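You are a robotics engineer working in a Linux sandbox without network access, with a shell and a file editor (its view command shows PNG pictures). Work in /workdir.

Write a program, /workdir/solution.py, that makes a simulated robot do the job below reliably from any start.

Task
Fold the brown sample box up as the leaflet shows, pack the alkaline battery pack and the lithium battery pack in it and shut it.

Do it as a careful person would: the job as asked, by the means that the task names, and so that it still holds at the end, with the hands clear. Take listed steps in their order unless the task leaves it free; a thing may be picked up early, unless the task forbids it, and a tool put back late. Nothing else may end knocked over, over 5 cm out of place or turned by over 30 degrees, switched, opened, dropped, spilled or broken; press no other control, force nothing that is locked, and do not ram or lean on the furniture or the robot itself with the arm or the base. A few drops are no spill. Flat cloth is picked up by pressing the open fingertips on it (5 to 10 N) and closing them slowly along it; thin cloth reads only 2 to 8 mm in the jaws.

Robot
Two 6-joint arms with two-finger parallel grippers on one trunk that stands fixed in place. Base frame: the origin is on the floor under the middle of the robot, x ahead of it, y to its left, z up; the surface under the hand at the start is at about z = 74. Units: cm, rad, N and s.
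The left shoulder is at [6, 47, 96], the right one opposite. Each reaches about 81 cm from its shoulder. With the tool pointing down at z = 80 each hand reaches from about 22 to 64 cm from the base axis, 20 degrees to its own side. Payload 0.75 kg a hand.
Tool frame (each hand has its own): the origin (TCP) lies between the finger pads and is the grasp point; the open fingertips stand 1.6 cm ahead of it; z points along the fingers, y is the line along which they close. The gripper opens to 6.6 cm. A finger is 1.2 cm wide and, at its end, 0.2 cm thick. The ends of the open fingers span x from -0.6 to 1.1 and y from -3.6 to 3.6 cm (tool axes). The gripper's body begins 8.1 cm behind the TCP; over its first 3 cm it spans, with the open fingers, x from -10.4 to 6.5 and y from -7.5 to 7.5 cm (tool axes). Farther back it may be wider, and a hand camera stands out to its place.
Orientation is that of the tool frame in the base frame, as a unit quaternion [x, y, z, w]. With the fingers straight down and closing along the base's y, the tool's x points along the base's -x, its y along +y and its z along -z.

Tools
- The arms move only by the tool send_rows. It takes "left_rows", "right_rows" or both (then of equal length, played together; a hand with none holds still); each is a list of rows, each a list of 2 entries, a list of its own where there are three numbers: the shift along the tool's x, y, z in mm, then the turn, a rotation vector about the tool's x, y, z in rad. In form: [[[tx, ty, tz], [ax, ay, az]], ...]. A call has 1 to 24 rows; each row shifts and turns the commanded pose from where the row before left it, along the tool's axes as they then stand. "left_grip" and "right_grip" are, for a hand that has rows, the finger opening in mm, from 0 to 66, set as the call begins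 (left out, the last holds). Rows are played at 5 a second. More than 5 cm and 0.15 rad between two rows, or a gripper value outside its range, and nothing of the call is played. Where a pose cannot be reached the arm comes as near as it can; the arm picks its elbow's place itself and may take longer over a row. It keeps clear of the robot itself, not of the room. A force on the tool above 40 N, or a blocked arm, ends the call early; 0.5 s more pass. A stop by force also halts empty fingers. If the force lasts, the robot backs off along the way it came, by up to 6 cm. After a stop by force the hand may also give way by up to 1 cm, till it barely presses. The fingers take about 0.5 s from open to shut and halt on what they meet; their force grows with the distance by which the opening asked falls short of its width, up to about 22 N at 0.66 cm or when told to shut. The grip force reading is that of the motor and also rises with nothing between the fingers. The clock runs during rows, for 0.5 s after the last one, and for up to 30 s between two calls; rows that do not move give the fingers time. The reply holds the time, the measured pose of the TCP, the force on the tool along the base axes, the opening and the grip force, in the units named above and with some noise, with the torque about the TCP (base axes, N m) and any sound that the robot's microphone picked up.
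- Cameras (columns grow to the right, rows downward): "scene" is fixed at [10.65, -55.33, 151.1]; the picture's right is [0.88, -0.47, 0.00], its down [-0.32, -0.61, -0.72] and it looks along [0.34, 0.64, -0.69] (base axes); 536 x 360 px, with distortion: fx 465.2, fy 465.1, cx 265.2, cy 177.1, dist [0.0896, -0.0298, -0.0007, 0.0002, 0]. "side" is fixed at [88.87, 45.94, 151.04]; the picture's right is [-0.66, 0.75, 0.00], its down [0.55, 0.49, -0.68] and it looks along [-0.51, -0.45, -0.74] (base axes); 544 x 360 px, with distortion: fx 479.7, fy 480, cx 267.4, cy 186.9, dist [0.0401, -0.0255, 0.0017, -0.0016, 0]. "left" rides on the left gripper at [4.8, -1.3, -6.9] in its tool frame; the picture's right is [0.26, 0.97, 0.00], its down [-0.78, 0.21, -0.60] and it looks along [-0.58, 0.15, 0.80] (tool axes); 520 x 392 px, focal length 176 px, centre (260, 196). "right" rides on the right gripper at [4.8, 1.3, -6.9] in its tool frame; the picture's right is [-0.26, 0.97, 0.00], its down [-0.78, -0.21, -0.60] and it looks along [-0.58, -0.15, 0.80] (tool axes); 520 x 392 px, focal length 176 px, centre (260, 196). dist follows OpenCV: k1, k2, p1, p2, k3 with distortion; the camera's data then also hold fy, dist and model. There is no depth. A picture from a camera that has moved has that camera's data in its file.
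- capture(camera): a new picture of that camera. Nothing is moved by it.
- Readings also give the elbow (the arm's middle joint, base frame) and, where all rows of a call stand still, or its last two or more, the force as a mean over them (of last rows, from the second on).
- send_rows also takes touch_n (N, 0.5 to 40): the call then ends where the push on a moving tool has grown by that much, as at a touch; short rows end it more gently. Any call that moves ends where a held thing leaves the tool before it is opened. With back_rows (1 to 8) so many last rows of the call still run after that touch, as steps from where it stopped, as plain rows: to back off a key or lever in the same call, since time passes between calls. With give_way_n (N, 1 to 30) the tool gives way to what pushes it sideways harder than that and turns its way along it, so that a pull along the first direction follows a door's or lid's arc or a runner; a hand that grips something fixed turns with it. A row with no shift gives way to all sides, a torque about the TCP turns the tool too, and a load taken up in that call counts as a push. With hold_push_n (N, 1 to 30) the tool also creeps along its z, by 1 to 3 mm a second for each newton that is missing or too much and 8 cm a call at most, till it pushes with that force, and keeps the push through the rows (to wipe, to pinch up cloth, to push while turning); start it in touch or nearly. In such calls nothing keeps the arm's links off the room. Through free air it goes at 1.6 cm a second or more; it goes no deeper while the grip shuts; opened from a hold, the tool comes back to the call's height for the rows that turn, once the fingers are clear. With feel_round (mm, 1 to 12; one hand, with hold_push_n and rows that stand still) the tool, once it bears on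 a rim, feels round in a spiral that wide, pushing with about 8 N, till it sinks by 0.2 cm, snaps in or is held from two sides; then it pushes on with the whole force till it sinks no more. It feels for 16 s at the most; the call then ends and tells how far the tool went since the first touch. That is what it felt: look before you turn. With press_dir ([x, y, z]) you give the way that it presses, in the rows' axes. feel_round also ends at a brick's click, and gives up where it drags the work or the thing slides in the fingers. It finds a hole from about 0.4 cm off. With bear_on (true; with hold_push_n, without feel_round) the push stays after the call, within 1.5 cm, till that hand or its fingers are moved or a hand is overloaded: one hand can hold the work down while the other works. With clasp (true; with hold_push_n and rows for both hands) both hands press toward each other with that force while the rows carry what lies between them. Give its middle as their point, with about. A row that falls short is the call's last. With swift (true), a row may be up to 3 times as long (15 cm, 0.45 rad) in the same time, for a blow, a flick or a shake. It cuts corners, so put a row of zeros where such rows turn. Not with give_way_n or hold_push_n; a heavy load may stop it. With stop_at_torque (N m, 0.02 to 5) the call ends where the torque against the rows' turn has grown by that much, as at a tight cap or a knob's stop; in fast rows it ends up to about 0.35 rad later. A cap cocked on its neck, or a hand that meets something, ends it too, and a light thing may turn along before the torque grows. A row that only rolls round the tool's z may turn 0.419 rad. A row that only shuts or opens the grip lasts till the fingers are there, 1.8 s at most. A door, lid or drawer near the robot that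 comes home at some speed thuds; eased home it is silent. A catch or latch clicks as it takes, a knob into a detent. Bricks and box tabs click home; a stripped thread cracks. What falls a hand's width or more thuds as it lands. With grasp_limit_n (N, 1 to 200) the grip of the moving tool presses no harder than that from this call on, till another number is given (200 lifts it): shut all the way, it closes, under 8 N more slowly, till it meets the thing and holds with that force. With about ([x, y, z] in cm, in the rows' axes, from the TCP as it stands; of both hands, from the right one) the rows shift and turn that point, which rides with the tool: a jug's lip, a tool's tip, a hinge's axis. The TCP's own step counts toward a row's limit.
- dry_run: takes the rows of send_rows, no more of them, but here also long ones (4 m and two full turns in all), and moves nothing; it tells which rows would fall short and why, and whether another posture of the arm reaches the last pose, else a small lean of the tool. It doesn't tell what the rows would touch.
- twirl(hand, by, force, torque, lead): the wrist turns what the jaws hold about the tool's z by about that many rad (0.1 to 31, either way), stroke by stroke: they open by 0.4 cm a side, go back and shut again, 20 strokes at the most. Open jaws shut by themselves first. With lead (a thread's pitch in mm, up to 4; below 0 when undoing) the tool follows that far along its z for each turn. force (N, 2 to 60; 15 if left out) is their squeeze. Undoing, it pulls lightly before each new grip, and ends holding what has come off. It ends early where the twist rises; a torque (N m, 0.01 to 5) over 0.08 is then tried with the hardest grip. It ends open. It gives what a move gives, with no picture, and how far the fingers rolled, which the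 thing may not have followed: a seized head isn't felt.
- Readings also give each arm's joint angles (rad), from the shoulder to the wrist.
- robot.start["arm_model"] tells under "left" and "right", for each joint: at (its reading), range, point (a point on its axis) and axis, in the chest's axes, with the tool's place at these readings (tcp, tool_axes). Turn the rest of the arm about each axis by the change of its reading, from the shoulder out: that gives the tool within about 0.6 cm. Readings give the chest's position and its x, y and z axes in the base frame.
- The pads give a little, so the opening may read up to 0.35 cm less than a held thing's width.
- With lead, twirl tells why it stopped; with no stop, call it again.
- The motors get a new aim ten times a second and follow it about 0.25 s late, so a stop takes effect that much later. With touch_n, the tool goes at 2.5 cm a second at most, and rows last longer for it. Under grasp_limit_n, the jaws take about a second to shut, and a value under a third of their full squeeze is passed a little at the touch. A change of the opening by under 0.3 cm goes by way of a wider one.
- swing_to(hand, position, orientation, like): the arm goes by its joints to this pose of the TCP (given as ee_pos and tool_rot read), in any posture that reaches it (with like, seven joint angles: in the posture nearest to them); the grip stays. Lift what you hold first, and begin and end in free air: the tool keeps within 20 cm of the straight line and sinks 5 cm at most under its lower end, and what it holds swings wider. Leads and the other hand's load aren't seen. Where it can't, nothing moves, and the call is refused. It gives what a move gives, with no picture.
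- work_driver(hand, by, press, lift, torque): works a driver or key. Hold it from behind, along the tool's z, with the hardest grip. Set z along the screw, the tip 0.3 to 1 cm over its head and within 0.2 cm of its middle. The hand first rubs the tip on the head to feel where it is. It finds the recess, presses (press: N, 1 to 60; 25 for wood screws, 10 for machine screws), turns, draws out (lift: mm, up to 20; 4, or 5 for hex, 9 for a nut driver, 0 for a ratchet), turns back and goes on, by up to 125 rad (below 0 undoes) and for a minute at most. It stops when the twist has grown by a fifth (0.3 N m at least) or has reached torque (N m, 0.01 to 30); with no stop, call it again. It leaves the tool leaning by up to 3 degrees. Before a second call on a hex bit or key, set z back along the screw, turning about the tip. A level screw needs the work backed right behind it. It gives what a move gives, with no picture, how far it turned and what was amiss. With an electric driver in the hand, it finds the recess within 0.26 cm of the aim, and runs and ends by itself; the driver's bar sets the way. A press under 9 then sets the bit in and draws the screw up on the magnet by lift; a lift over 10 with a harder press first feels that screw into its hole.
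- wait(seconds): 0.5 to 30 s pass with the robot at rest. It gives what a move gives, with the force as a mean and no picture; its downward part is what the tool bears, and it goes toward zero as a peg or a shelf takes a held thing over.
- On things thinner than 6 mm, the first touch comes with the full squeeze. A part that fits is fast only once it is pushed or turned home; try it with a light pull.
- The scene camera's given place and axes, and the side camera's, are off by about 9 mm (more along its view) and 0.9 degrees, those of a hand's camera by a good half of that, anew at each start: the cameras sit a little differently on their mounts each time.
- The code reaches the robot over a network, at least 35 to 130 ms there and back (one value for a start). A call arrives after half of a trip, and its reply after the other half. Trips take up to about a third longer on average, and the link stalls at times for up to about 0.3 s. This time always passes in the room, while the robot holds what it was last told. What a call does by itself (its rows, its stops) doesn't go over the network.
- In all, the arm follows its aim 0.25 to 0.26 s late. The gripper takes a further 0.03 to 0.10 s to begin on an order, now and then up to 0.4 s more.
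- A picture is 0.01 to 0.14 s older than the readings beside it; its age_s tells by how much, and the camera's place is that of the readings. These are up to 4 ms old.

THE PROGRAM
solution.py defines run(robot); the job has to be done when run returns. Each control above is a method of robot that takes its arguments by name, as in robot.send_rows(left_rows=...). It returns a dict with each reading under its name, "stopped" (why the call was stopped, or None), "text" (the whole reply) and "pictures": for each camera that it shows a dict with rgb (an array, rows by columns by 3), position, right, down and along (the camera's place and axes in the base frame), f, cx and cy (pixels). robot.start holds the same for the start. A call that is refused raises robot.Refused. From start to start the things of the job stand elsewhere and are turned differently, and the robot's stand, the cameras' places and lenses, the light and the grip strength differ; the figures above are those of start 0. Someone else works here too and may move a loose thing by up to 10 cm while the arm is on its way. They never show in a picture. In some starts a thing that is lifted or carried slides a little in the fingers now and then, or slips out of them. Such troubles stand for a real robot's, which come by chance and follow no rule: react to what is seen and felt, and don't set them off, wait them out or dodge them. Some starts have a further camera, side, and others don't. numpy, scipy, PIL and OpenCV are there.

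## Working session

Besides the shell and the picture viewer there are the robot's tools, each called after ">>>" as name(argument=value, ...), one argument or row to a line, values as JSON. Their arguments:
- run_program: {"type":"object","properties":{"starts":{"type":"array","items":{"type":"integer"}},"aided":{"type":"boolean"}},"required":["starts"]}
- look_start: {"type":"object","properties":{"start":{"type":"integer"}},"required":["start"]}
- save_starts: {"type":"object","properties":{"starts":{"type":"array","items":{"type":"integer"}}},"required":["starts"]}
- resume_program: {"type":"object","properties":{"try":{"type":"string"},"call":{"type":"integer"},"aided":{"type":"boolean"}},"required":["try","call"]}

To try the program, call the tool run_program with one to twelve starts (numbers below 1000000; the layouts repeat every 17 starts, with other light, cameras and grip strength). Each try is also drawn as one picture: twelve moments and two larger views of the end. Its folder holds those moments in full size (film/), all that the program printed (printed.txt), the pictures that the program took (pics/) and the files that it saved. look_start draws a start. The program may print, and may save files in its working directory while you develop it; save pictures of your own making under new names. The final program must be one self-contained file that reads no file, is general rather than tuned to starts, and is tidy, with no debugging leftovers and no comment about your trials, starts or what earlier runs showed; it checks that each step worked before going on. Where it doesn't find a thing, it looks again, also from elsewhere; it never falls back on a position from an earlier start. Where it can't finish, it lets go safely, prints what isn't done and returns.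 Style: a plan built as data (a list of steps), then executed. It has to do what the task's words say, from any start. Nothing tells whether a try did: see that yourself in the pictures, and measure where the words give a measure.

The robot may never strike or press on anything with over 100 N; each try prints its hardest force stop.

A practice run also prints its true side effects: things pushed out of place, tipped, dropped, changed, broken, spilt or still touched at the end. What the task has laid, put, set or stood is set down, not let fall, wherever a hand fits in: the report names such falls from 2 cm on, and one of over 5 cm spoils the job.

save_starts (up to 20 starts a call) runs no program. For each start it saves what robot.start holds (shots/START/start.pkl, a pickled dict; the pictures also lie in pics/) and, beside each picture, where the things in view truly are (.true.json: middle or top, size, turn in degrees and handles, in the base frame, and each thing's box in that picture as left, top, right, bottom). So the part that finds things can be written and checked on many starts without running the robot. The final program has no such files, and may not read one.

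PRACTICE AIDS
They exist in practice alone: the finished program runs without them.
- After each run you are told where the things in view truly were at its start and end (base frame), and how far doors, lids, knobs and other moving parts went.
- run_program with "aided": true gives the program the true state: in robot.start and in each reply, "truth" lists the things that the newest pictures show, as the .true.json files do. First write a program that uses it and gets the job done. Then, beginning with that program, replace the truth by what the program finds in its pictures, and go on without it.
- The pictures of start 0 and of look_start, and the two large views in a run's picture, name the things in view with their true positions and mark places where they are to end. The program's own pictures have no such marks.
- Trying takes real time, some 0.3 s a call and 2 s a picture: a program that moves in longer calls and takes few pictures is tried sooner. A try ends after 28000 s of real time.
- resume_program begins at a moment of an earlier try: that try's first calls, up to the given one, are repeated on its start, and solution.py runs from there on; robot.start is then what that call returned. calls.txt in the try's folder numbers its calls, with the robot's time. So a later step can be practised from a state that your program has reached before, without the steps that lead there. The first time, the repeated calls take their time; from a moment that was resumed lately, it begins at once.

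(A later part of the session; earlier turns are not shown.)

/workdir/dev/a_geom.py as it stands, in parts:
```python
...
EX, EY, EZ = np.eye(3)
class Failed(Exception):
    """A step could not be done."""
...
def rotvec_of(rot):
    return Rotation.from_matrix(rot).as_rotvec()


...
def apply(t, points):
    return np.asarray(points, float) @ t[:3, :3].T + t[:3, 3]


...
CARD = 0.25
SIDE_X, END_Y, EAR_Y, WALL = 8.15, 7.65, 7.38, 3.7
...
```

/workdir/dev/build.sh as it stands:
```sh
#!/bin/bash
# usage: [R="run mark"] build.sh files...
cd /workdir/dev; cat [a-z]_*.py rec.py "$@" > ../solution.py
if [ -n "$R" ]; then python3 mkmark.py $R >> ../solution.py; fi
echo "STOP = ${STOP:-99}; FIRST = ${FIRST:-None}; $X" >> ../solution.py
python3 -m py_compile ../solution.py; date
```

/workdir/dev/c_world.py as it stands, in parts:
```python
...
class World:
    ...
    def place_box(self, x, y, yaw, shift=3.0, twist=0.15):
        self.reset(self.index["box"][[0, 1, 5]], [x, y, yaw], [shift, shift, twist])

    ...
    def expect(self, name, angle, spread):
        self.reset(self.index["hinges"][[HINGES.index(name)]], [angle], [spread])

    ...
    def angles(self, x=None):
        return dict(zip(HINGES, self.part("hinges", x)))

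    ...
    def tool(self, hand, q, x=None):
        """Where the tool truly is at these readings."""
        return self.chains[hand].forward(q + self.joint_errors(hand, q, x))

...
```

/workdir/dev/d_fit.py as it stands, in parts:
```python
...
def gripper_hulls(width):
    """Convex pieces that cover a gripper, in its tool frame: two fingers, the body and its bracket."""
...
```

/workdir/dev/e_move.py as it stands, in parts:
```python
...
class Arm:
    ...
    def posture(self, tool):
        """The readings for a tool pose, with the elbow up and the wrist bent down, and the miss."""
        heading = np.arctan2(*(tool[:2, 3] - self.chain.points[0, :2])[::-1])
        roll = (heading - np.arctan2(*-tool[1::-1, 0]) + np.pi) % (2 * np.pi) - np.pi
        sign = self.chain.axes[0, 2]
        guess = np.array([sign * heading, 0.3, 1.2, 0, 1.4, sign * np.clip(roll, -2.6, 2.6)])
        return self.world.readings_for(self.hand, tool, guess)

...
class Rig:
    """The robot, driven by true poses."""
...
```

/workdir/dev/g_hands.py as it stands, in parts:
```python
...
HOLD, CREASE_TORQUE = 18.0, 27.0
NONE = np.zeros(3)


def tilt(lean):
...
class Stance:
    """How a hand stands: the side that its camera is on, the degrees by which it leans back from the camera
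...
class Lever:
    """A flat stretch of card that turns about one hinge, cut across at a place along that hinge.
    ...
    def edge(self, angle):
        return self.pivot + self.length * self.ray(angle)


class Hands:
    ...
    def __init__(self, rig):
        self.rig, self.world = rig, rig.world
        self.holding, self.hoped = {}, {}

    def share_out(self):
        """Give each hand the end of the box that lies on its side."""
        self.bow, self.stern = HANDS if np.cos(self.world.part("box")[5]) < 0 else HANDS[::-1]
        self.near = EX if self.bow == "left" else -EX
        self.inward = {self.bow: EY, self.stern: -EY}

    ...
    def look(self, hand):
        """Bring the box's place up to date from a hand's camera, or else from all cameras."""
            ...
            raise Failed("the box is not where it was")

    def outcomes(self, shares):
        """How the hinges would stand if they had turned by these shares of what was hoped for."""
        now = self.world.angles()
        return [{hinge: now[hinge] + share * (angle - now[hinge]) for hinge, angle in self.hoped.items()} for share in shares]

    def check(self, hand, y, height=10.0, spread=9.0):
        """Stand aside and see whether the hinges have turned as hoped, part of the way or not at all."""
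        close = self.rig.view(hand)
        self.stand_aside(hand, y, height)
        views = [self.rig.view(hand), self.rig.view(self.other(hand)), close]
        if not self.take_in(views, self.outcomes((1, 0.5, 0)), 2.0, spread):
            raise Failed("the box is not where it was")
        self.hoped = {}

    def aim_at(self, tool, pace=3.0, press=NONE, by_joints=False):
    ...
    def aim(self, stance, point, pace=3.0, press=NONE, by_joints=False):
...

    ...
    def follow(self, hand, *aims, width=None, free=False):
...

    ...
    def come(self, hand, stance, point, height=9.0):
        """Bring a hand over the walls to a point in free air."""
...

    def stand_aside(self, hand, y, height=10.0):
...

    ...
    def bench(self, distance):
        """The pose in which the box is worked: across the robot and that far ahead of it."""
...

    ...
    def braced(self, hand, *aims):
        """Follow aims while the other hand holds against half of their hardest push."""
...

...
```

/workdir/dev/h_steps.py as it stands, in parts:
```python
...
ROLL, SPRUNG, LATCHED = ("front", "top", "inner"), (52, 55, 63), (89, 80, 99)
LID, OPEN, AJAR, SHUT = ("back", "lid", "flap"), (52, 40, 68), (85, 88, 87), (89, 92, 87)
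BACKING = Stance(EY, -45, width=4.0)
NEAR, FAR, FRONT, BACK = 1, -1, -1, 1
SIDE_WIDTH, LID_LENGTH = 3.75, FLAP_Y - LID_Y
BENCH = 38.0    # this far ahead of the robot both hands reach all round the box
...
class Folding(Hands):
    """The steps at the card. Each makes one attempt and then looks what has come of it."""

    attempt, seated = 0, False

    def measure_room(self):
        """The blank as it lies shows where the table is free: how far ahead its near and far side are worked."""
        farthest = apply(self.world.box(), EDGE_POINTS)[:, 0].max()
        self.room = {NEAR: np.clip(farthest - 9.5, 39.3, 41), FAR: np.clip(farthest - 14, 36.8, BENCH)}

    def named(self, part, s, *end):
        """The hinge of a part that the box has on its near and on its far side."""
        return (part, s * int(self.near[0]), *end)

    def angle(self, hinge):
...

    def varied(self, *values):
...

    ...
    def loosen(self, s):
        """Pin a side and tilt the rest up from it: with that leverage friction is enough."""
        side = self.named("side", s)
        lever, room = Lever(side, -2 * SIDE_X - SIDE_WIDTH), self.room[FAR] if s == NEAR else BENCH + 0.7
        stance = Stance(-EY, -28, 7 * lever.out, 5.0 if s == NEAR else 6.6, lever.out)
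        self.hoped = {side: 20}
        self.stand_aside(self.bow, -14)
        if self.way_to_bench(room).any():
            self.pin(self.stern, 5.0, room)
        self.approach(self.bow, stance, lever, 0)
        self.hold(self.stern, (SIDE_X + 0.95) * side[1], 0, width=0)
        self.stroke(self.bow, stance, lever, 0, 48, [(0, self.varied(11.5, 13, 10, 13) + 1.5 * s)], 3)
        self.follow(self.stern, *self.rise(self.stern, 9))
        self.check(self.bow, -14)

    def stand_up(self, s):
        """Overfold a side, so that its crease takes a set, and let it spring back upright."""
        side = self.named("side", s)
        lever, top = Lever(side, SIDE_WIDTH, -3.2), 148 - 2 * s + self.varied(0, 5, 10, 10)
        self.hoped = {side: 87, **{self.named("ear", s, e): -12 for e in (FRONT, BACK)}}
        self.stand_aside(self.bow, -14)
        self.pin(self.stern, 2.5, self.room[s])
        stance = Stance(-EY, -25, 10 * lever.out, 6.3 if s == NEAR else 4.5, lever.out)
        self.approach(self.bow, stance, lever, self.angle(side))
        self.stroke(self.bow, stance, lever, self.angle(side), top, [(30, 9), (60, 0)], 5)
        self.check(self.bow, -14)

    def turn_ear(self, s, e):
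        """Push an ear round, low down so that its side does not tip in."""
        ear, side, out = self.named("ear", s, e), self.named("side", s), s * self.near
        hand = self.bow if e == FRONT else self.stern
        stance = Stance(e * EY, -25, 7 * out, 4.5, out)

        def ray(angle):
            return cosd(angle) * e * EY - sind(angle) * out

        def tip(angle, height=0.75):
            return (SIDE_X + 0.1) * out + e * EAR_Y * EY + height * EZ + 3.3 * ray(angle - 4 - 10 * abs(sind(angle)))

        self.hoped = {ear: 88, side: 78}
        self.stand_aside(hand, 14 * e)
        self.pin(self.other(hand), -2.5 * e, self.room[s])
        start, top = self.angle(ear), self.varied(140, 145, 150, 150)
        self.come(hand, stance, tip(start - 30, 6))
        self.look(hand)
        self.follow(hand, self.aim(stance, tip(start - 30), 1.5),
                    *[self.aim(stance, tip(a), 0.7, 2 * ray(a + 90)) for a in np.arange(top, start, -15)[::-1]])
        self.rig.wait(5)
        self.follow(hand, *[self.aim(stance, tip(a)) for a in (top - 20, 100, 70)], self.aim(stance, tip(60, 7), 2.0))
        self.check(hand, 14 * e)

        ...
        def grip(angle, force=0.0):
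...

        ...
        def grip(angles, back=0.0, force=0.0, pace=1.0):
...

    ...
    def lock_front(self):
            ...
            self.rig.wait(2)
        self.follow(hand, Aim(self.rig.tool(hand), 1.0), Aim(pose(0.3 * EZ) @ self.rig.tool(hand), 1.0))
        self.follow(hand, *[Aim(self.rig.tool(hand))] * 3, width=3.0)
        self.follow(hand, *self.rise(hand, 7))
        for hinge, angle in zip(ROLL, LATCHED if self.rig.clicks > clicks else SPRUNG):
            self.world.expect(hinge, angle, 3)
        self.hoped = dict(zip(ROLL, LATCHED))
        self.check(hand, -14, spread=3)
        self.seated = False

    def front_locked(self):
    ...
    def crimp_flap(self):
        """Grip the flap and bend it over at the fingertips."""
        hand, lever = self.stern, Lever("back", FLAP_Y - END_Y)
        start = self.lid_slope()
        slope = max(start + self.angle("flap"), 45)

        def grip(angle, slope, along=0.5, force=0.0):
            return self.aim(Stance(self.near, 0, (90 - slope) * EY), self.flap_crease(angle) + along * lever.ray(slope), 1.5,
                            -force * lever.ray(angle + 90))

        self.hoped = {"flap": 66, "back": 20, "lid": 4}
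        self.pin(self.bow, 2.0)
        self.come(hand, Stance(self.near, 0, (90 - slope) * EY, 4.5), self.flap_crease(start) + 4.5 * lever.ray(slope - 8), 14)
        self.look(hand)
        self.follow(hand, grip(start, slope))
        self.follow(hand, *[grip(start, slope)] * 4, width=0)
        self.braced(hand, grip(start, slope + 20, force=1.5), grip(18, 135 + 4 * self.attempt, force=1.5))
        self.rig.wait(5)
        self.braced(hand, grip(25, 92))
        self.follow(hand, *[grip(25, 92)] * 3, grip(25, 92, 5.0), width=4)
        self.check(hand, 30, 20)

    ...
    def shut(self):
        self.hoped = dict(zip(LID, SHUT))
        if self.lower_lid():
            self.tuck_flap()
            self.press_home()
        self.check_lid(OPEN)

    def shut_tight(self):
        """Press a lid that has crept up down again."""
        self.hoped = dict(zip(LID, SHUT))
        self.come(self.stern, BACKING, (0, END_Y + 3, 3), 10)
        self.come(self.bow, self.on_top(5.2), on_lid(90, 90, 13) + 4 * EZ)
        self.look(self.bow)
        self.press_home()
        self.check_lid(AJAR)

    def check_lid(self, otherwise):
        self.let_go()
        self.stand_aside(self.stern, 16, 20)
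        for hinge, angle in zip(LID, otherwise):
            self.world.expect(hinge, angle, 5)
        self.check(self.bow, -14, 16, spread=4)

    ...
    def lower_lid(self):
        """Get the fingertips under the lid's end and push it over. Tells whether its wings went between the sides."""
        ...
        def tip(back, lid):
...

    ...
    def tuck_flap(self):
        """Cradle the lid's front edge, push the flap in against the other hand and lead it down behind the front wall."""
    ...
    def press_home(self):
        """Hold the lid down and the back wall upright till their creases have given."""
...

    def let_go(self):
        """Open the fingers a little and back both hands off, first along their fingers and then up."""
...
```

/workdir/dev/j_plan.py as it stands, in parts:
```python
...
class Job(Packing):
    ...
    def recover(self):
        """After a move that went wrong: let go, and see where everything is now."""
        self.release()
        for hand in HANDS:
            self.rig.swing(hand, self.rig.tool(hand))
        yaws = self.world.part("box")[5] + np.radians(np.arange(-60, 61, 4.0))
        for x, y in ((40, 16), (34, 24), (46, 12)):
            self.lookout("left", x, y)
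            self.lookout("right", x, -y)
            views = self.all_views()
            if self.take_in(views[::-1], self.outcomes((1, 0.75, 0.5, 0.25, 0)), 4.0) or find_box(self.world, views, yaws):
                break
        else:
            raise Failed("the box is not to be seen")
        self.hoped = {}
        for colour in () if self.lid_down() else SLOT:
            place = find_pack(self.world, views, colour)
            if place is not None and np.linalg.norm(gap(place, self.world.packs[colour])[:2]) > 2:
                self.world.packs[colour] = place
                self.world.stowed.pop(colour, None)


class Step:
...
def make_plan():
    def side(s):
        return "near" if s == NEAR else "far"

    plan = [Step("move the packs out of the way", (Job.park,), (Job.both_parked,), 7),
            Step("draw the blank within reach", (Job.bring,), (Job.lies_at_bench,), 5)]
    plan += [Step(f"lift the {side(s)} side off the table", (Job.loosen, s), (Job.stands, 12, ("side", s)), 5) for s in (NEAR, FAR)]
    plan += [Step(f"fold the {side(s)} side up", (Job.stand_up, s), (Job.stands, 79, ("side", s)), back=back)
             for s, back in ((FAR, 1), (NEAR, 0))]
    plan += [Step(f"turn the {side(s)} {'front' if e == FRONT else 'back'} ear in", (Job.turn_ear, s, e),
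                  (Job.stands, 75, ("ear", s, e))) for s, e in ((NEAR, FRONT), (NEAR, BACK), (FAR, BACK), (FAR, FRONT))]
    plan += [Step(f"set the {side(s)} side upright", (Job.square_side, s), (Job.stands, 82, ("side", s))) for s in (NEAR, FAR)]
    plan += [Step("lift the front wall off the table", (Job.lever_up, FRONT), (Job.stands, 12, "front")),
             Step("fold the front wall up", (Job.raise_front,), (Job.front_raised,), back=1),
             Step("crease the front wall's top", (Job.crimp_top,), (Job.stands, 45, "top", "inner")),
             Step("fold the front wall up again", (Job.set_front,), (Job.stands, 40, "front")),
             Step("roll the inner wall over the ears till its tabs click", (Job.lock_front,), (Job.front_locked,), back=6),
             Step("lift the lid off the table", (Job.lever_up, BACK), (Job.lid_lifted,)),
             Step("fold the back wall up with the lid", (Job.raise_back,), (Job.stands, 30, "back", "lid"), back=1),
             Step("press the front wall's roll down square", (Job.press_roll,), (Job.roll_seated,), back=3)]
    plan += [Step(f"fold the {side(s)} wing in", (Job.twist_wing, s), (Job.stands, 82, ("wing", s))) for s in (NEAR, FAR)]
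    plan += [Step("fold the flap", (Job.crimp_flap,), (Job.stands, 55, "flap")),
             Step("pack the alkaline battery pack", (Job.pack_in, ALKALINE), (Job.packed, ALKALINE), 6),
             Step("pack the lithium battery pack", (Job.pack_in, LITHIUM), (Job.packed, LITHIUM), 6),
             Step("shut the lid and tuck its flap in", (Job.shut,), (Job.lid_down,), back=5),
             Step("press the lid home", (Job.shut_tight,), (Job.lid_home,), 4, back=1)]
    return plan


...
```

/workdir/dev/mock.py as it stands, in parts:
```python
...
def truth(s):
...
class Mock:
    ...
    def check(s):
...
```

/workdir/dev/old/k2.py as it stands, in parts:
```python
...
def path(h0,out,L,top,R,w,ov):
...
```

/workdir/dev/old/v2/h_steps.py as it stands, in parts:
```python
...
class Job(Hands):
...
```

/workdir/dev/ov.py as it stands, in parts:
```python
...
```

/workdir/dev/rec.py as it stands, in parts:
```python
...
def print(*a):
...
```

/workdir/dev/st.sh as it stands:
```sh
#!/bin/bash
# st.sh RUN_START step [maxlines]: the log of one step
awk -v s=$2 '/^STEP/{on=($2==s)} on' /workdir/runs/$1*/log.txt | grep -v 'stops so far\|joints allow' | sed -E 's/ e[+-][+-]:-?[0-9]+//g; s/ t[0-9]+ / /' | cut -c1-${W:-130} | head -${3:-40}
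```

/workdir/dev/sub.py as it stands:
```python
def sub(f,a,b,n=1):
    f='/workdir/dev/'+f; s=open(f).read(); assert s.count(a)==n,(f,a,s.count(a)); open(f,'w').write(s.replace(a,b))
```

```bash
cd /workdir/dev; awk 'NR>=304' ../runs/054_start53*/log.txt | grep -E '^STEP|check|PRINT|!!' | grep -v 'stops so far\|joints allow' | sed -E 's/ e[+-][+-]:-?[0-9]+//g; s/ t[0-9]+ / /; s/F:[0-9]+ T:[0-9]+ I:[0-9]+//' | cut -c1-165 | head -40; python3 ov.py 054_start56 155
```

```text
STEP 24 pack the lithium battery pack attempt 2 #721 34.7 -8.3 167 |  B:28 P:67 s+:90 w+:89 s-:90 w-:90
   check 0.3 -0.1 0.3 err[T:-6 I:4 P:-5] #731 37.5 2.1 178 |  B:28 P:67 s+:90 w+:89 s-:90 w-:90
STEP 25 shut the lid and tuck its flap in attempt 0 #772 37.5 2.0 178 |  B:28 P:67 s+:90 w+:89 s-:90 w-:90
   check 0.3 -0.1 0.2 err[T:-7 I:6 L:-11 P:33] #808 37.5 2.7 177 |  B:51 L:52 P:35 s+:90 w+:89 s-:89 w-:90
STEP 23 pack the alkaline battery pack attempt 1 #808 37.5 2.7 177 |  B:51 L:52 P:35 s+:90 w+:89 s-:89 w-:90
STEP 25 shut the lid and tuck its flap in attempt 1 #856 38.3 2.4 175 |  B:38 L:40 P:42 s+:90 w+:72 s-:89 w-:90
   check 0.4 -0.2 -0.1 err[T:-6 I:5 B:4 L:-5 P:26 w+:14] #876 38.6 2.8 179 |  B:52 L:53 P:42 s+:89 w+:72 s-:89 w-:90
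STEP 25 shut the lid and tuck its flap in attempt 2 #876 38.6 2.8 179 |  B:52 L:53 P:42 s+:89 w+:72 s-:89 w-:90
   check 0.3 -0.2 0.4 err[T:-6 I:5 B:6 L:-7 P:26 w+:14] #896 38.8 3.1 179 |  B:52 L:53 P:42 s+:89 w+:72 s-:89 w-:90
STEP 25 shut the lid and tuck its flap in attempt 3 #896 38.8 3.1 179 |  B:52 L:53 P:42 s+:89 w+:72 s-:89 w-:90
   check 0.3 -0.2 0.2 err[T:-7 I:6 L:-5 P:26 w+:14] #917 38.0 3.3 -179 |  B:52 L:53 P:42 s+:89 w+:72 s-:89 w-:90
PRINT STOPPED 4 attempts were in vain ['shut the lid and tuck its flap in']
fold the near side up [(154, 'right'), (155, 'left'), (150, 'right')] [38.4, -1.5, 74.1] [38.8  -1.85 -0.2  -0.    0.   -0.03]
1 37857 0.99 [38.71 -1.86] [88, -40, -12] | 2 79716 0.99 [38.63 -1.89] [89, -40, -12] | 3 114366 0.99 [38.64 -1.84] [89, -40, -35] | 
1 37826 0.99 [38.73 -1.85] [88, -40, -5] | 2 79657 0.99 [38.73 -1.85] [88, -40, -5] | 3 114425 0.99 [38.69 -1.8 ] [88, -40, -34] | 
1 36851 0.91 [38.76 -1.84] [-28, 32, 3] | 2 74740 0.91 [38.76 -1.84] [-28, 32, 3] | 3 101126 0.91 [38.65 -1.82] [-28, 32, 3] | 
```

View /workdir/v/a.png

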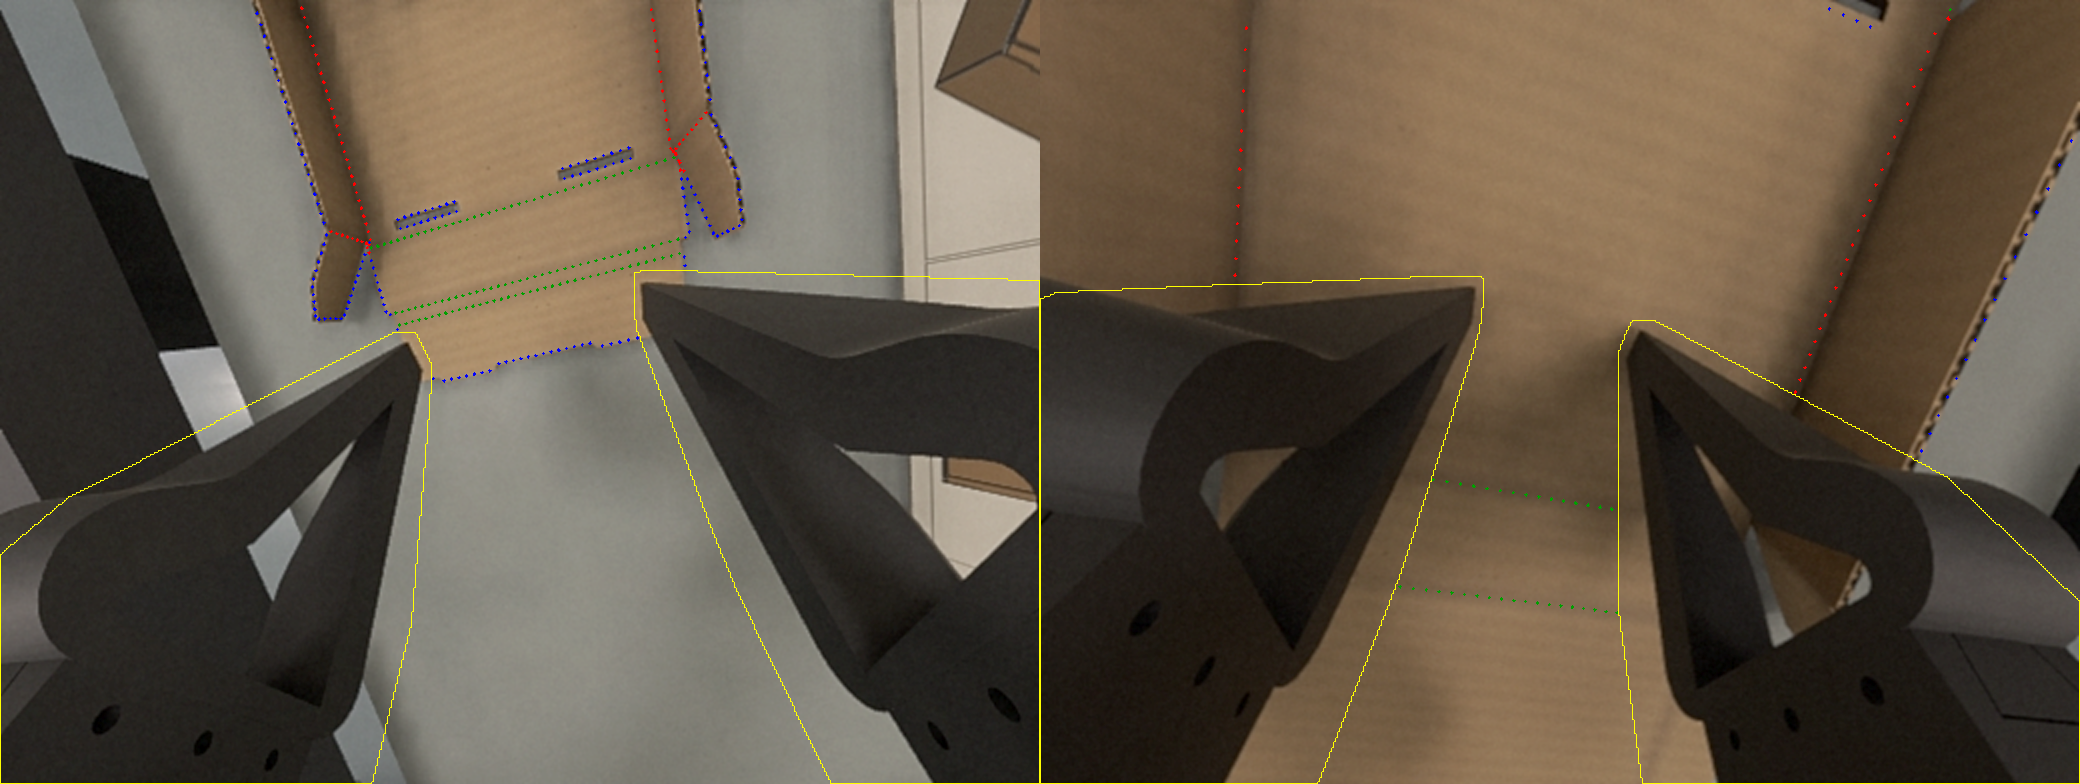

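```bash
cd /workdir/dev; W=130 ./st.sh 054_start57 3 14; cat m2.py | head -40; grep -h -E "STEP 6 " ../runs/05[34]_start*/log.txt | grep "attempt 0" | grep -oE "e[+-][+-]:-?[0-9]+" | tr '\n' ' '
```

```text
STEP 3 lift the far side off the table attempt 0 #75 37.3 2.5 -176 | s+:16
   look 0.2 -0.3 -1.1 err[] #78 37.3 2.5 -176 | s+:16
  r 0.0 5.0 0.6 e -0.1 -0.1 -0.0 F 3 3 19 #79 37.3 2.5 -176 | s+:16
  r -1.3 4.9 0.6 e 0.2 -0.2 0.1 F 9 2 19 #80 38.3 2.7 -176 | s+:16
   look 0.2 -0.7 -1.0 err[] #84 38.3 2.6 -175 | s+:16
   look 0.1 0.3 -1.1 err[] #87 38.3 2.6 -175 | s+:16
PRINT lift the far side off the table: the right hand cannot reach [47.6  2.7 75.9]
   check 0.5 -0.0 -0.9 err[] #100 38.3 2.6 -175 | s+:16
STEP 3 lift the far side off the table attempt 1 #100 38.3 2.6 -175 | s+:16
   look 0.3 -0.1 -1.0 err[] #103 38.3 2.6 -175 | s+:16
  r 0.0 5.0 0.6 e 0.0 0.0 0.0 F -5 -3 24 #104 38.3 2.6 -175 | s+:16
  r 0.4 5.0 0.6 e 0.1 0.4 0.0 F -10 -7 10 #105 38.0 2.3 -177 | s+:16
   look 0.4 -0.6 -0.1 err[] #108 37.9 2.2 -177 | s+:16
   look 0.2 0.3 -0.8 err[] #111 37.8 2.0 -176 | s+:16
from mock import *
import devlib
class MJ(Job):
    def look(s,hand): s.rig.robot.t+=.3
    def check(s,hand,y,height=10.,spread=0):
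        s.stand_aside(hand,y,height)
        for h,a in s.hoped.items(): s.world.expect(h,a,1)
    def see_pack(s,c): return True
    def has_pack(s): return True
    def search_pack(s,c): s.lookout('left',40,22)
    def draw_nearer(s,c):
        Job.draw_nearer(s,c); p=s.world.packs[c]; s.world.packs[c]=pose(8*unit((np.array([30,17,0])-p[:3,3])*[1,1,0]))@p
    def choose_grip(s,p,g):
        r=Job.choose_grip(s,p,g); print('   grip',r and r[:2],end=''); return r
    def lower(s,level):
        st=s.rig.tool('left'); h=(st@s.held)[2,3]-74.95-level; s.follow('left',Aim(pose(-h*EZ)@st)); return True
    def recover(s): raise Failed('recover')
devlib.fit_pack=lambda *a: None
Rig.view=lambda s,c: None
for n in map(int,sys.argv[1].split(',')):
    m=Mock(n); rig=Rig(m); T=truth(n); t=T['brown sample box']; rig.world.place_box(*t['centre'][:2],np.radians(t['yaw'])); j=MJ(rig); j.share_out()
    for c,k in (('red','alkaline'),('blue','lithium')): t=T[k+' battery pack']; rig.world.packs[c]=pose(t['centre'],turn(np.radians(t['yaw'])*EZ))
    m.job=j; j.measure_room(); j.make_way(); plan=make_plan()[:int(sys.argv[2]) if len(sys.argv)>2 else 99]
    for st in plan:
        def action(job,f=st.action): getattr(job,f[0].__name__)(*f[1:]); report(m,f'{n} '+f[0].__name__+str(f[1:]))
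        st.action=(action,)
    try: execute(j,plan,[])
    except Failed as e: print('FAILED',e)
e++:-22 e+-:-22 e-+:-6 e--:-6 e++:-29 e+-:-29 e-+:-12 e--:-12 e++:-32 e+-:-32 e-+:-12 e--:-12 e++:-20 e+-:-20 e-+:-10 e--:-10 e++:-16 e+-:-16 e-+:-12 e--:-12 e++:-17 e+-:-17 e-+:-24 e--:-24 e++:-27 e+-:-27 e-+:-11 e--:-11 e++:-40 e+-:-40 e-+:-13 e--:-13 e++:-34 e+-:-34 e-+:-11 e--:-11 e++:-30 e+-:-30 e-+:-20 e--:-20 e++:-32 e+-:-32 e-+:-13 e--:-13 e++:-28 e+-:-28 e-+:-12 e--:-12 e++:-31 e+-:-31 e++:-17 e+-:-17 e-+:-38 e--:-38 e++:-31 e+-:-31 e-+:-39 e--:-39 e++:-30 e+-:-30 e-+:-15 e--:-15 e++:-36 e+-:-36 e-+:-6 e--:-6 e++:-22 e+-:-22 e-+:-11 e--:-11 e++:-25 e+-:-25 e-+:-16 e--:-16 e++:-27 e+-:-27 e-+:-15 e--:-15 
```

```bash
cd /workdir/dev; python3 - <<'E'
from sub import *
sub('h_steps.py','self.varied(11.5, 13, 10, 13) + 1.5 * s','self.varied(10, 11, 12.5, 9, 11)',1)
sub('h_steps.py','''**{self.named("ear", s, e): -12 for e in (FRONT, BACK)}}''','''**{self.named("ear", s, e): -22 for e in (FRONT, BACK)}}''',1)
sub('h_steps.py','''[(30, 9), (60, 0)], 5)
        self.check(self.bow, -14)
''','''[(30, 9), (60, 0)], 5)
        self.check(self.bow, -14)
        self.world.expect(self.named("ear", s, BACK), self.angle(self.named("ear", s, FRONT)), 5)
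''',1)
sub('h_steps.py','''"""Overfold a side, so that its crease takes a set, and let it spring back upright."""''','''"""Overfold a side, so that its crease takes a set, and let it spring back upright. That splays both its ears alike."""''',1)
E
cat > /tmp/r.py <<'E'
import sys; sys.path.insert(0,'/workdir/dev')
from mock import *
for n in (0,5):
    m=Mock(n); rig=Rig(m); T=truth(n); t=T['brown sample box']; rig.world.place_box(*t['centre'][:2],np.radians(t['yaw'])); j=Job(rig); j.share_out()
    for back in (25,30):
      for y in (0,2):
        out=[]
        for dy in (-2.5,0,2.5):
            for d in np.arange(36,44,.25):
                B=j.bench(d); rig.world.place_box(B[0,3],B[1,3]+dy,rotvec_of(B[:3,:3])[2]); side=j.named('side',FAR)
                a=j.aim(Stance(j.inward[j.stern],back,width=0),((SIDE_X+.95)*side[1],y,CARD)); q,miss=rig.arms[j.stern].posture(a.tool)
                if miss>.1: break
            out.append(d)
        print(n,'pin back',back,'y',y,'first unreachable box x',out)
    for dy in (-2.5,0,2.5):
        for d in np.arange(40,30,-.25):
            B=j.bench(d); rig.world.place_box(B[0,3],B[1,3]+dy,rotvec_of(B[:3,:3])[2]); lever=Lever(side,-2*SIDE_X-SIDE_WIDTH)
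            a=j.aim(Stance(-EY,-28,7*lever.out,6.6,lever.out),lever.edge(0)+lever.out); q,miss=rig.arms[j.bow].posture(a.tool)
            if miss>.1: break
        print('  bow near limit',d,a.tool[:3,3], min(apply(a.tool,np.vstack(gripper_hulls(6.6)))[:,0]))
E
python3 /tmp/r.py; grep -n "SIDE_X" a_geom.py | head -3
```

```text
0 pin back 25 y 0 first unreachable box x [np.float64(42.5), np.float64(40.25), np.float64(37.75)]
0 pin back 25 y 2 first unreachable box x [np.float64(43.75), np.float64(42.0), np.float64(39.75)]
0 pin back 30 y 0 first unreachable box x [np.float64(43.5), np.float64(41.5), np.float64(39.0)]
0 pin back 30 y 2 first unreachable box x [np.float64(43.75), np.float64(43.0), np.float64(41.0)]
  bow near limit 30.25 [20.44  0.12 76.35] 11.588053803148213
  bow near limit 30.25 [20.44  2.62 76.35] 11.588053803148213
  bow near limit 30.25 [20.44  5.12 76.35] 11.588053803148213
5 pin back 25 y 0 first unreachable box x [np.float64(37.75), np.float64(40.25), np.float64(42.5)]
5 pin back 25 y 2 first unreachable box x [np.float64(39.75), np.float64(42.0), np.float64(43.75)]
5 pin back 30 y 0 first unreachable box x [np.float64(39.0), np.float64(41.5), np.float64(43.5)]
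5 pin back 30 y 2 first unreachable box x [np.float64(41.0), np.float64(43.0), np.float64(43.75)]
  bow near limit 30.25 [20.44 -5.12 76.35] 11.588053803148213
  bow near limit 30.25 [20.44 -2.62 76.35] 11.588053803148213
  bow near limit 30.25 [20.44 -0.12 76.35] 11.588053803148213
92:SIDE_X, END_Y, EAR_Y, WALL = 8.15, 7.65, 7.38, 3.7
103:        "floor": (None, (0, 0), EX, both_halves([(SIDE_X, -END_Y), (SIDE_X, END_Y)])),
116:        side = [(SIDE_X, -EAR_Y), (11.9, -EAR_Y), (11.9, EAR_Y), (SIDE_X, EAR_Y)]
```

```bash
cd /workdir/dev; python3 - <<'E'
from sub import *
sub('h_steps.py','''        side = self.named("side", s)
        lever, room = Lever(side, -2 * SIDE_X - SIDE_WIDTH), self.room[FAR] if s == NEAR else BENCH + 0.7
''','''        side = self.named("side", s)
        station, room = (0.0, self.room[FAR]) if s == NEAR else (2.0, BENCH + 0.5)
        lever = Lever(side, -2 * SIDE_X - SIDE_WIDTH, station)
''',1)
sub('h_steps.py','(SIDE_X + 0.95) * side[1], 0, width=0)','(SIDE_X + 0.95) * side[1], station, width=0)',1)
sub('h_steps.py','''        self.come(hand, stance, tip(start - 30, 6))
        self.look(hand)
        self.follow(hand, self.aim(stance, tip(start - 30), 1.5),
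''','''        first = start - 30 if start > 15 else min(start - 30, -50)
        self.come(hand, stance, tip(first, 6))
        self.look(hand)
        self.follow(hand, self.aim(stance, tip(first), 1.5),
''',1)
sub('h_steps.py','''LID, OPEN, AJAR, SHUT = ("back", "lid", "flap"), (52, 40, 68), (85, 88, 87), (89, 92, 87)''','''LID, SHUT, OPEN = ("back", "lid", "flap"), (88, 92, 86), [(52, lid, 62) for lid in (20, 38, 54)]''',1)
sub('h_steps.py','''    attempt, seated = 0, False
''','''    seated = False
''',1)
sub('h_steps.py','''        self.hoped = dict(zip(LID, SHUT))
        if self.lower_lid():
            self.tuck_flap()
            self.press_home()
        self.check_lid(OPEN)
''','''        self.expect_lid_shut()
        if self.lower_lid():
            self.tuck_flap()
            self.press_home()
        self.check_lid()
''',1)
sub('h_steps.py','''        self.hoped = dict(zip(LID, SHUT))
        self.come(self.stern, BACKING''','''        self.expect_lid_shut()
        self.come(self.stern, BACKING''',1)
sub('h_steps.py','''        self.check_lid(AJAR)

    def check_lid(self, otherwise):
        self.let_go()
        self.stand_aside(self.stern, 16, 20)
        for hinge, angle in zip(LID, otherwise):
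            self.world.expect(hinge, angle, 5)
        self.check''','''        self.check_lid()

    def expect_lid_shut(self):
        self.hoped, self.feared = dict(zip(LID, SHUT)), [dict(zip(LID, angles)) for angles in OPEN]

    def check_lid(self):
        self.let_go()
        self.stand_aside(self.stern, 16, 20)
        self.check''',1)
sub('h_steps.py','''{"flap": 66, "back": 20, "lid": 4}''','''{"flap": 60, "back": 20, "lid": 4}''',1)
sub('h_steps.py','grip(18, 135 + 4 * self.attempt','grip(18, 125 + 5 * self.attempt',1)
sub('h_steps.py','''        self.braced(hand, grip(25, 92))
        self.follow(hand, *[grip(25, 92)] * 3, grip(25, 92, 5.0), width=4)''','''        self.braced(hand, grip(25, 86))
        self.follow(hand, *[grip(25, 86)] * 3, grip(25, 86, 5.0), width=4)''',1)
sub('h_steps.py','''"""Grip the flap and bend it over at the fingertips."""''','''"""Grip the flap and bend it over at the fingertips. The spring that is left in it will hold the lid shut."""''',1)
sub('j_plan.py','(Job.stands, 55, "flap")','(Job.stands, 48, "flap")',1)
sub('j_plan.py','''(Job.stands, 12, ("side", s)), 5) for''','''(Job.stands, 12, ("side", s)), 6) for''',1)
sub('j_plan.py','''self.outcomes((1, 0.75, 0.5, 0.25, 0)), 4.0)''','''self.outcomes(MANY_SHARES), 4.0)''',1)
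sub('j_plan.py','''        self.hoped = {}
''','''        self.hoped, self.feared = {}, []
''',1)
sub('g_hands.py','''        self.holding, self.hoped = {}, {}
''','''        self.holding, self.hoped, self.feared, self.attempt = {}, {}, [], 0
''',1)
sub('g_hands.py','''NONE = np.zeros(3)
''','''NONE = np.zeros(3)
FEW_SHARES, MANY_SHARES = (1, 0.5, 0), (1, 0.75, 0.5, 0.25, 0, -0.25, -0.5)
''',1)
sub('g_hands.py','''        """How the hinges would stand if they had turned by these shares of what was hoped for."""
        now = self.world.angles()
        return [{hinge: now[hinge] + share * (angle - now[hinge]) for hinge, angle in self.hoped.items()} for share in shares]
''','''        """How the hinges would stand if they had turned by these shares of what was hoped for, or as was feared."""
        now = self.world.angles()
        return [{hinge: now[hinge] + share * (angle - now[hinge]) for hinge, angle in self.hoped.items()}
                for share in shares] + self.feared
''',1)
sub('g_hands.py','''self.outcomes((1, 0.5, 0)), 2.0, spread):
            raise Failed("the box is not where it was")
        self.hoped = {}
''','''self.outcomes(MANY_SHARES if self.attempt else FEW_SHARES), 2.0, spread):
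            raise Failed("the box is not where it was")
        self.hoped, self.feared = {}, []
''',1)
E
grep -n "AJAR\|self.check(" h_steps.py i_packs.py | tail -5; grep -E "^STEP 22" ../runs/054_start67*/log.txt ../runs/053_start40*/log.txt | cut -c1-120
```

```text
h_steps.py:318:        self.check(hand, 30, 20)
h_steps.py:354:        self.check(hand, 30, 20)
h_steps.py:376:        self.check(hand, 30, 20)
h_steps.py:411:        self.check(self.bow, -14, 16, spread=4)
i_packs.py:196:                self.check(self.bow, -14)
../runs/054_start67/log.txt:STEP 22 fold the flap attempt 0 #444 t924 35.4 1.8 -177 | F:89 T:92 I:87 B:36 s+:90 w+:88 e+
../runs/054_start67/log.txt:STEP 22 fold the flap attempt 1 #459 t957 37.9 1.5 -179 | F:89 T:92 I:87 B:25 P:68 s+:90 w+:
../runs/053_start40/log.txt:STEP 22 fold the flap attempt 0 #409 t882 37.4 1.9 -178 | F:89 T:92 I:86 B:38 P:-21 s+:90 w+
../runs/053_start40/log.txt:STEP 22 fold the flap attempt 1 #423 t912 37.5 1.8 -178 | F:89 T:92 I:86 B:26 P:67 s+:90 w+:
```

```bash
cd /workdir/dev; for r in ../runs/053_start* ../runs/054_start*; do n=$(basename $r); W=200 ./st.sh $n 22 100 | grep check | sed -E 's/.*(err\[[^]]*\]).*(B:[0-9]+( L:-?[0-9]+)? P:[0-9]+).*/\1 \2;/' | tr '\n' ' '; echo $n; done | grep err; python3 ov.py 054_start67 459
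```

```text
err[T:-14 I:9 w+:-4] B:25 P:67; 053_start34
err[T:-7] B:25 P:65; 053_start35
err[T:-12 I:6 B:-4 L:4 w+:-4] B:26 P:68; 053_start36
err[T:-13 I:7 P:-17] B:27 P:67; err[T:-13 I:7 w+:-4] B:26 P:68; 053_start37
err[T:-15 I:8] B:26 P:68; 053_start38
err[T:-14 I:8 P:-14 w+:-4] B:26 P:67; err[T:-14 I:7 P:-12 w+:-5] B:26 P:67; 053_start40
err[T:-13 I:7] B:26 P:67; 053_start43
err[T:-12 I:7 P:-16] B:26 P:67; err[T:-13 I:7] B:26 P:69; 053_start46
err[T:-8 B:-4 L:4] B:26 P:68; 053_start47
err[T:-13 I:8 w+:-4] B:25 P:68; 053_start48
err[T:-14 I:9 B:-5 L:4 w+:-4] B:26 P:68; 053_start50
err[T:-11 I:6] B:28 P:64; 054_start52
err[T:-11 I:6 B:-5 L:4 w+:-4] B:25 P:67; 054_start53
err[T:-6 w+:-4] B:26 P:67; 054_start57
err[T:-12 I:6] B:29 P:64; 054_start58
err[T:-10 I:4 w+:-4] B:26 P:67; 054_start59
err[T:-6 P:-15 w+:-4] B:26 P:67; err[T:-6 P:-14 w+:-5] B:26 P:69; 054_start62
err[T:-14 I:8] B:25 P:68; 054_start66
err[T:-13 I:8 B:-4 P:-17 w+:-4 w-:-5] B:25 P:68; err[T:-12 I:7 B:-5 L:4 P:-16 w+:-4 w-:-5] B:26 P:70; 054_start67
fold the flap [(458, 'right'), (459, 'left'), (455, 'right')] [37.9, 1.5, 74.1] [37.58  0.78 -0.14  0.    0.    3.16]
1 19333 0.94 [37.87  0.78] [71, 20, 3] | 2 54235 0.94 [37.87  0.78] [71, 20, 3] | 3 94673 0.94 [37.87  0.78] [71, 20, 3] | 
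1 18990 0.93 [37.91  0.7 ] [51, 22, 1] | 2 54083 0.93 [37.88  0.73] [51, 21, 2] | 3 95073 0.93 [37.88  0.73] [51, 21, 2] | 
1 18730 0.76 [37.83  0.9 ] [31, 20, 8] | 2 53468 0.76 [37.87  0.86] [31, 20, 8] | 3 92079 0.76 [37.87  0.86] [31, 20, 8] | 
```

View /workdir/v/a.png

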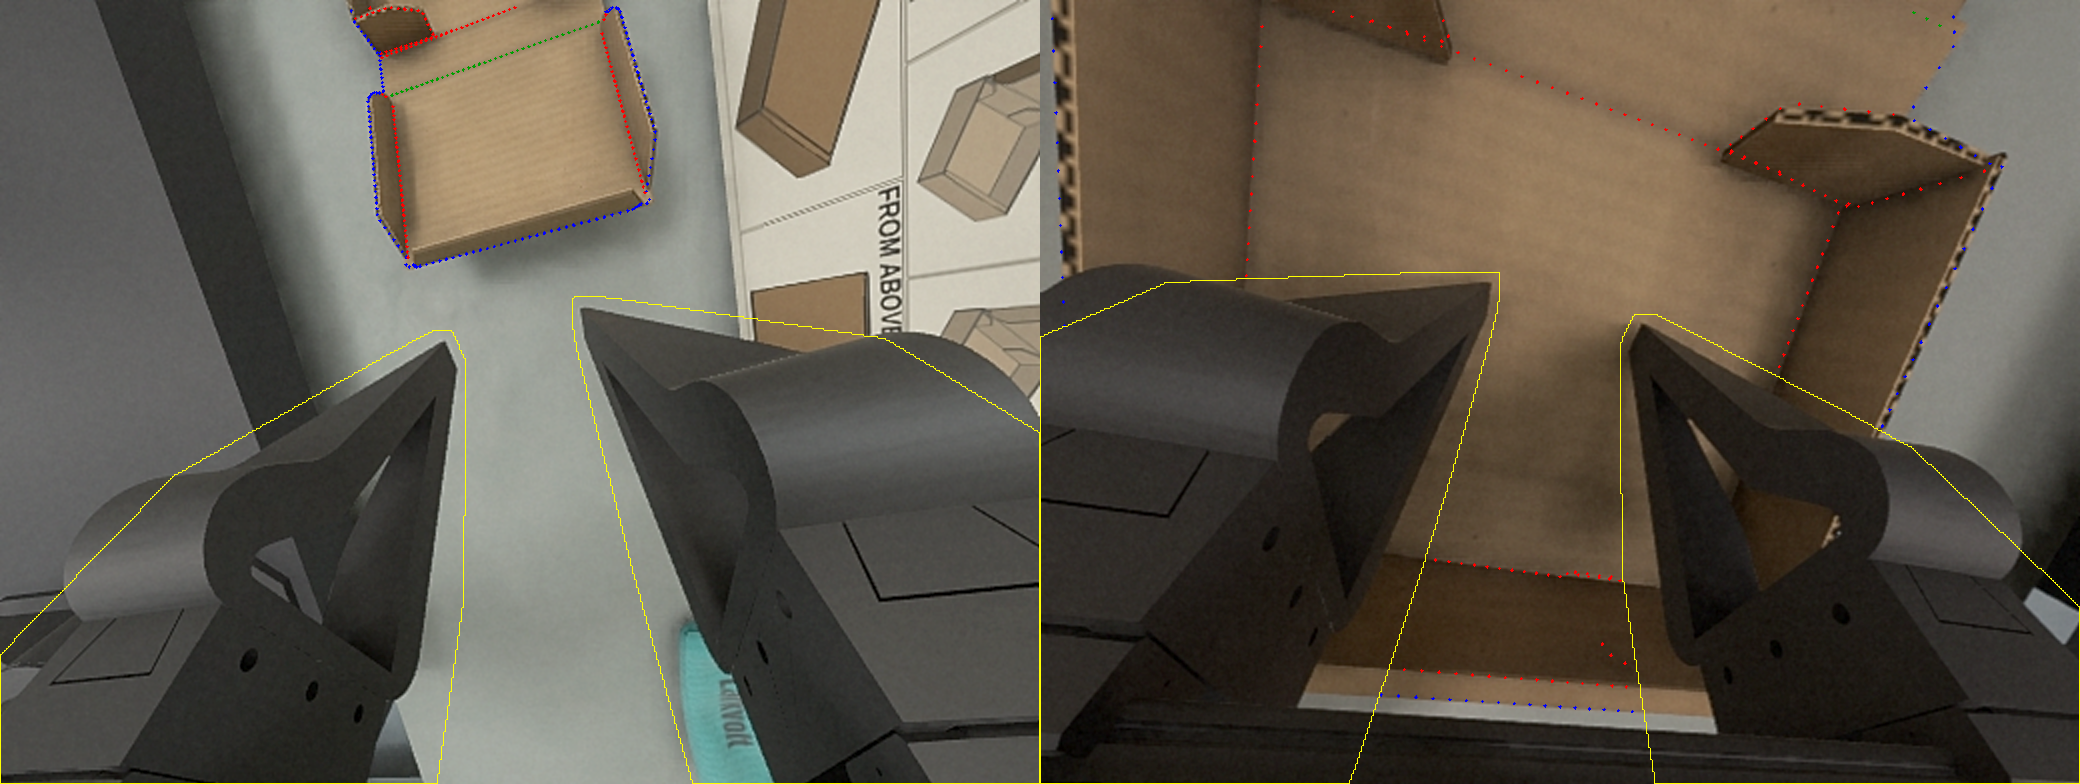

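```bash
cd /workdir/dev; X="SHADOW = False" R="054_start67 444" ./build.sh xlib.py; ls ../runs | tail -3
```

```text
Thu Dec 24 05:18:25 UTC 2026
054_start65
054_start66
054_start67resume at call 444 step 22
```

>>> resume_program(
  try="054_start67",
  call=444,
  aided=true,
)

```text
start 67: the program ran to its end; ended at 1323 s after 183 calls; force stops 1, the hardest at 40 N; side effects: none; picture: runs/055_start67/film.png
truly, at the start (base frame, cm): brown sample box middle [29.9, -16.1, 74.1], turned -156.0 degrees; alkaline battery pack middle [30.7, 16.3, 74.9], turned 172.0 degrees; brown sample box inside top [30.0, -16.2, 74.3], turned -156.0 degrees; lithium battery pack middle [50.9, 7.9, 74.9], turned 136.0 degrees; brown sample box back wall middle [33.8, -24.8, 74.1], turned to -0.0 degrees (shut 90.0, open 0.0); brown sample box left front ear middle [35.2, -3.3, 74.1], turned to 0.0 degrees (shut 90.0, open 0.0); brown sample box left back ear middle [42.9, -20.7, 74.1], turned to 0.0 degrees (shut 90.0, open 0.0); box leaflet middle [59.6, -20.6, 87.3], turned -91.0 degrees; brown sample box left side middle [39.1, -12.0, 74.1], turned to 0.0 degrees (shut 90.0, open 0.0); brown sample box lid middle [37.4, -33.0, 74.1], turned to -0.0 degrees (shut 90.0, open 0.0); brown sample box inner wall middle [24.3, -3.4, 74.1], turned to 0.0 degrees (shut 90.0, open 0.0); brown sample box left lid wing middle [45.8, -29.6, 74.1], turned to 0.0 degrees (shut 90.0, open 0.0); brown sample box wall top middle [25.2, -5.4, 74.1], turned to 0.0 degrees (shut 90.0, open 0.0); brown sample box right back ear middle [24.6, -28.8, 74.1], turned to 0.0 degrees (shut 90.0, open 0.0); brown sample box front wall middle [26.0, -7.4, 74.1], turned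 to -0.0 degrees (shut 90.0, open 0.0); brown sample box right side middle [20.7, -20.1, 74.1], turned to 0.0 degrees (shut 90.0, open 0.0)
truly, at the end (base frame, cm): brown sample box middle [38.5, 3.0, 74.1], turned -178.0 degrees; alkaline battery pack middle [35.5, 2.9, 75.2], turned 92.0 degrees; brown sample box inside top [38.5, 2.9, 74.3], turned -178.0 degrees; lithium battery pack middle [41.9, 3.0, 75.2], turned -87.0 degrees; brown sample box lid flap middle [38.7, -1.7, 92.0], turned to -4.0 degrees (shut 90.0, open 0.0); brown sample box lid middle [38.8, -4.5, 83.9], turned to 56.4 degrees (shut 90.0, open 0.0); brown sample box wall top middle [38.2, 10.4, 77.8], turned to 93.5 degrees (shut 90.0, open 0.0); brown sample box front wall middle [38.2, 10.7, 76.0], turned to 89.2 degrees (shut 90.0, open 0.0); brown sample box right lid wing middle [31.0, -3.4, 83.6], turned to 88.6 degrees (shut 90.0, open 0.0); brown sample box left lid wing middle [46.5, -2.8, 83.6], turned to 88.3 degrees (shut 90.0, open 0.0); brown sample box back wall middle [38.9, -5.7, 75.6], turned to 53.0 degrees (shut 90.0, open 0.0); brown sample box right back ear middle [32.8, -4.6, 75.9], turned to 88.9 degrees (shut 90.0, open 0.0); brown sample box left back ear middle [44.8, -4.1, 75.9], turned to 88.7 degrees (shut 90.0, open 0.0); yellow t-shirt middle [51.5, 32.0, 75.1], its own corners (two of the hem, then the upper outer ends) [[63.5, 34.3, 75.3], [63.3, 27.8, 74.9], [54.7, 24.9, 74.9], [54.8, 39.2, 75.1]], the middle of its top edge [64.0, 32.2, 74.8], 27% lying open; brown sample box left side middle [46.6, 3.3, 76.0], turned to 91.8 degrees (shut 90.0, open 0.0); brown sample box right side middle [30.4, 2.7, 76.0], turned to 91.9 degrees (shut 90.0, open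 0.0)
truly, parts that move: brown sample box back wall turns from 90 (shut) to 0 (open) degrees: -0 at the start, -1 to 90.7 on the way, 53 at the end; brown sample box left front ear turns from 90 (shut) to 0 (open) degrees: 0 at the start, -34.3 to 151.9 on the way, 89.4 at the end; brown sample box left back ear turns from 90 (shut) to 0 (open) degrees: 0 at the start, -34.2 to 153 on the way, 88.7 at the end; brown sample box left side turns from 90 (shut) to 0 (open) degrees: 0 at the start, -1 to 148 on the way, 91.8 at the end; brown sample box lid turns from 90 (shut) to 0 (open) degrees: -0 at the start, -8.9 to 92.5 on the way, 56.4 at the end; brown sample box inner wall turns from 90 (shut) to 0 (open) degrees: 0 at the start, 0 to 108.4 on the way, 85.4 at the end; brown sample box left lid wing turns from 90 (shut) to 0 (open) degrees: 0 at the start, -0.9 to 149.4 on the way, 88.3 at the end; brown sample box wall top turns from 90 (shut) to 0 (open) degrees: 0 at the start, 0 to 98.4 on the way, 93.5 at the end
shut the lid and tuck its flap in: a move was stopped: stopped in row 7 (right hand): the force on the tool passed its limit at 40 N (the readings are
STOPPED 4 attempts were in vain ['shut the lid and tuck its flap in']
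```

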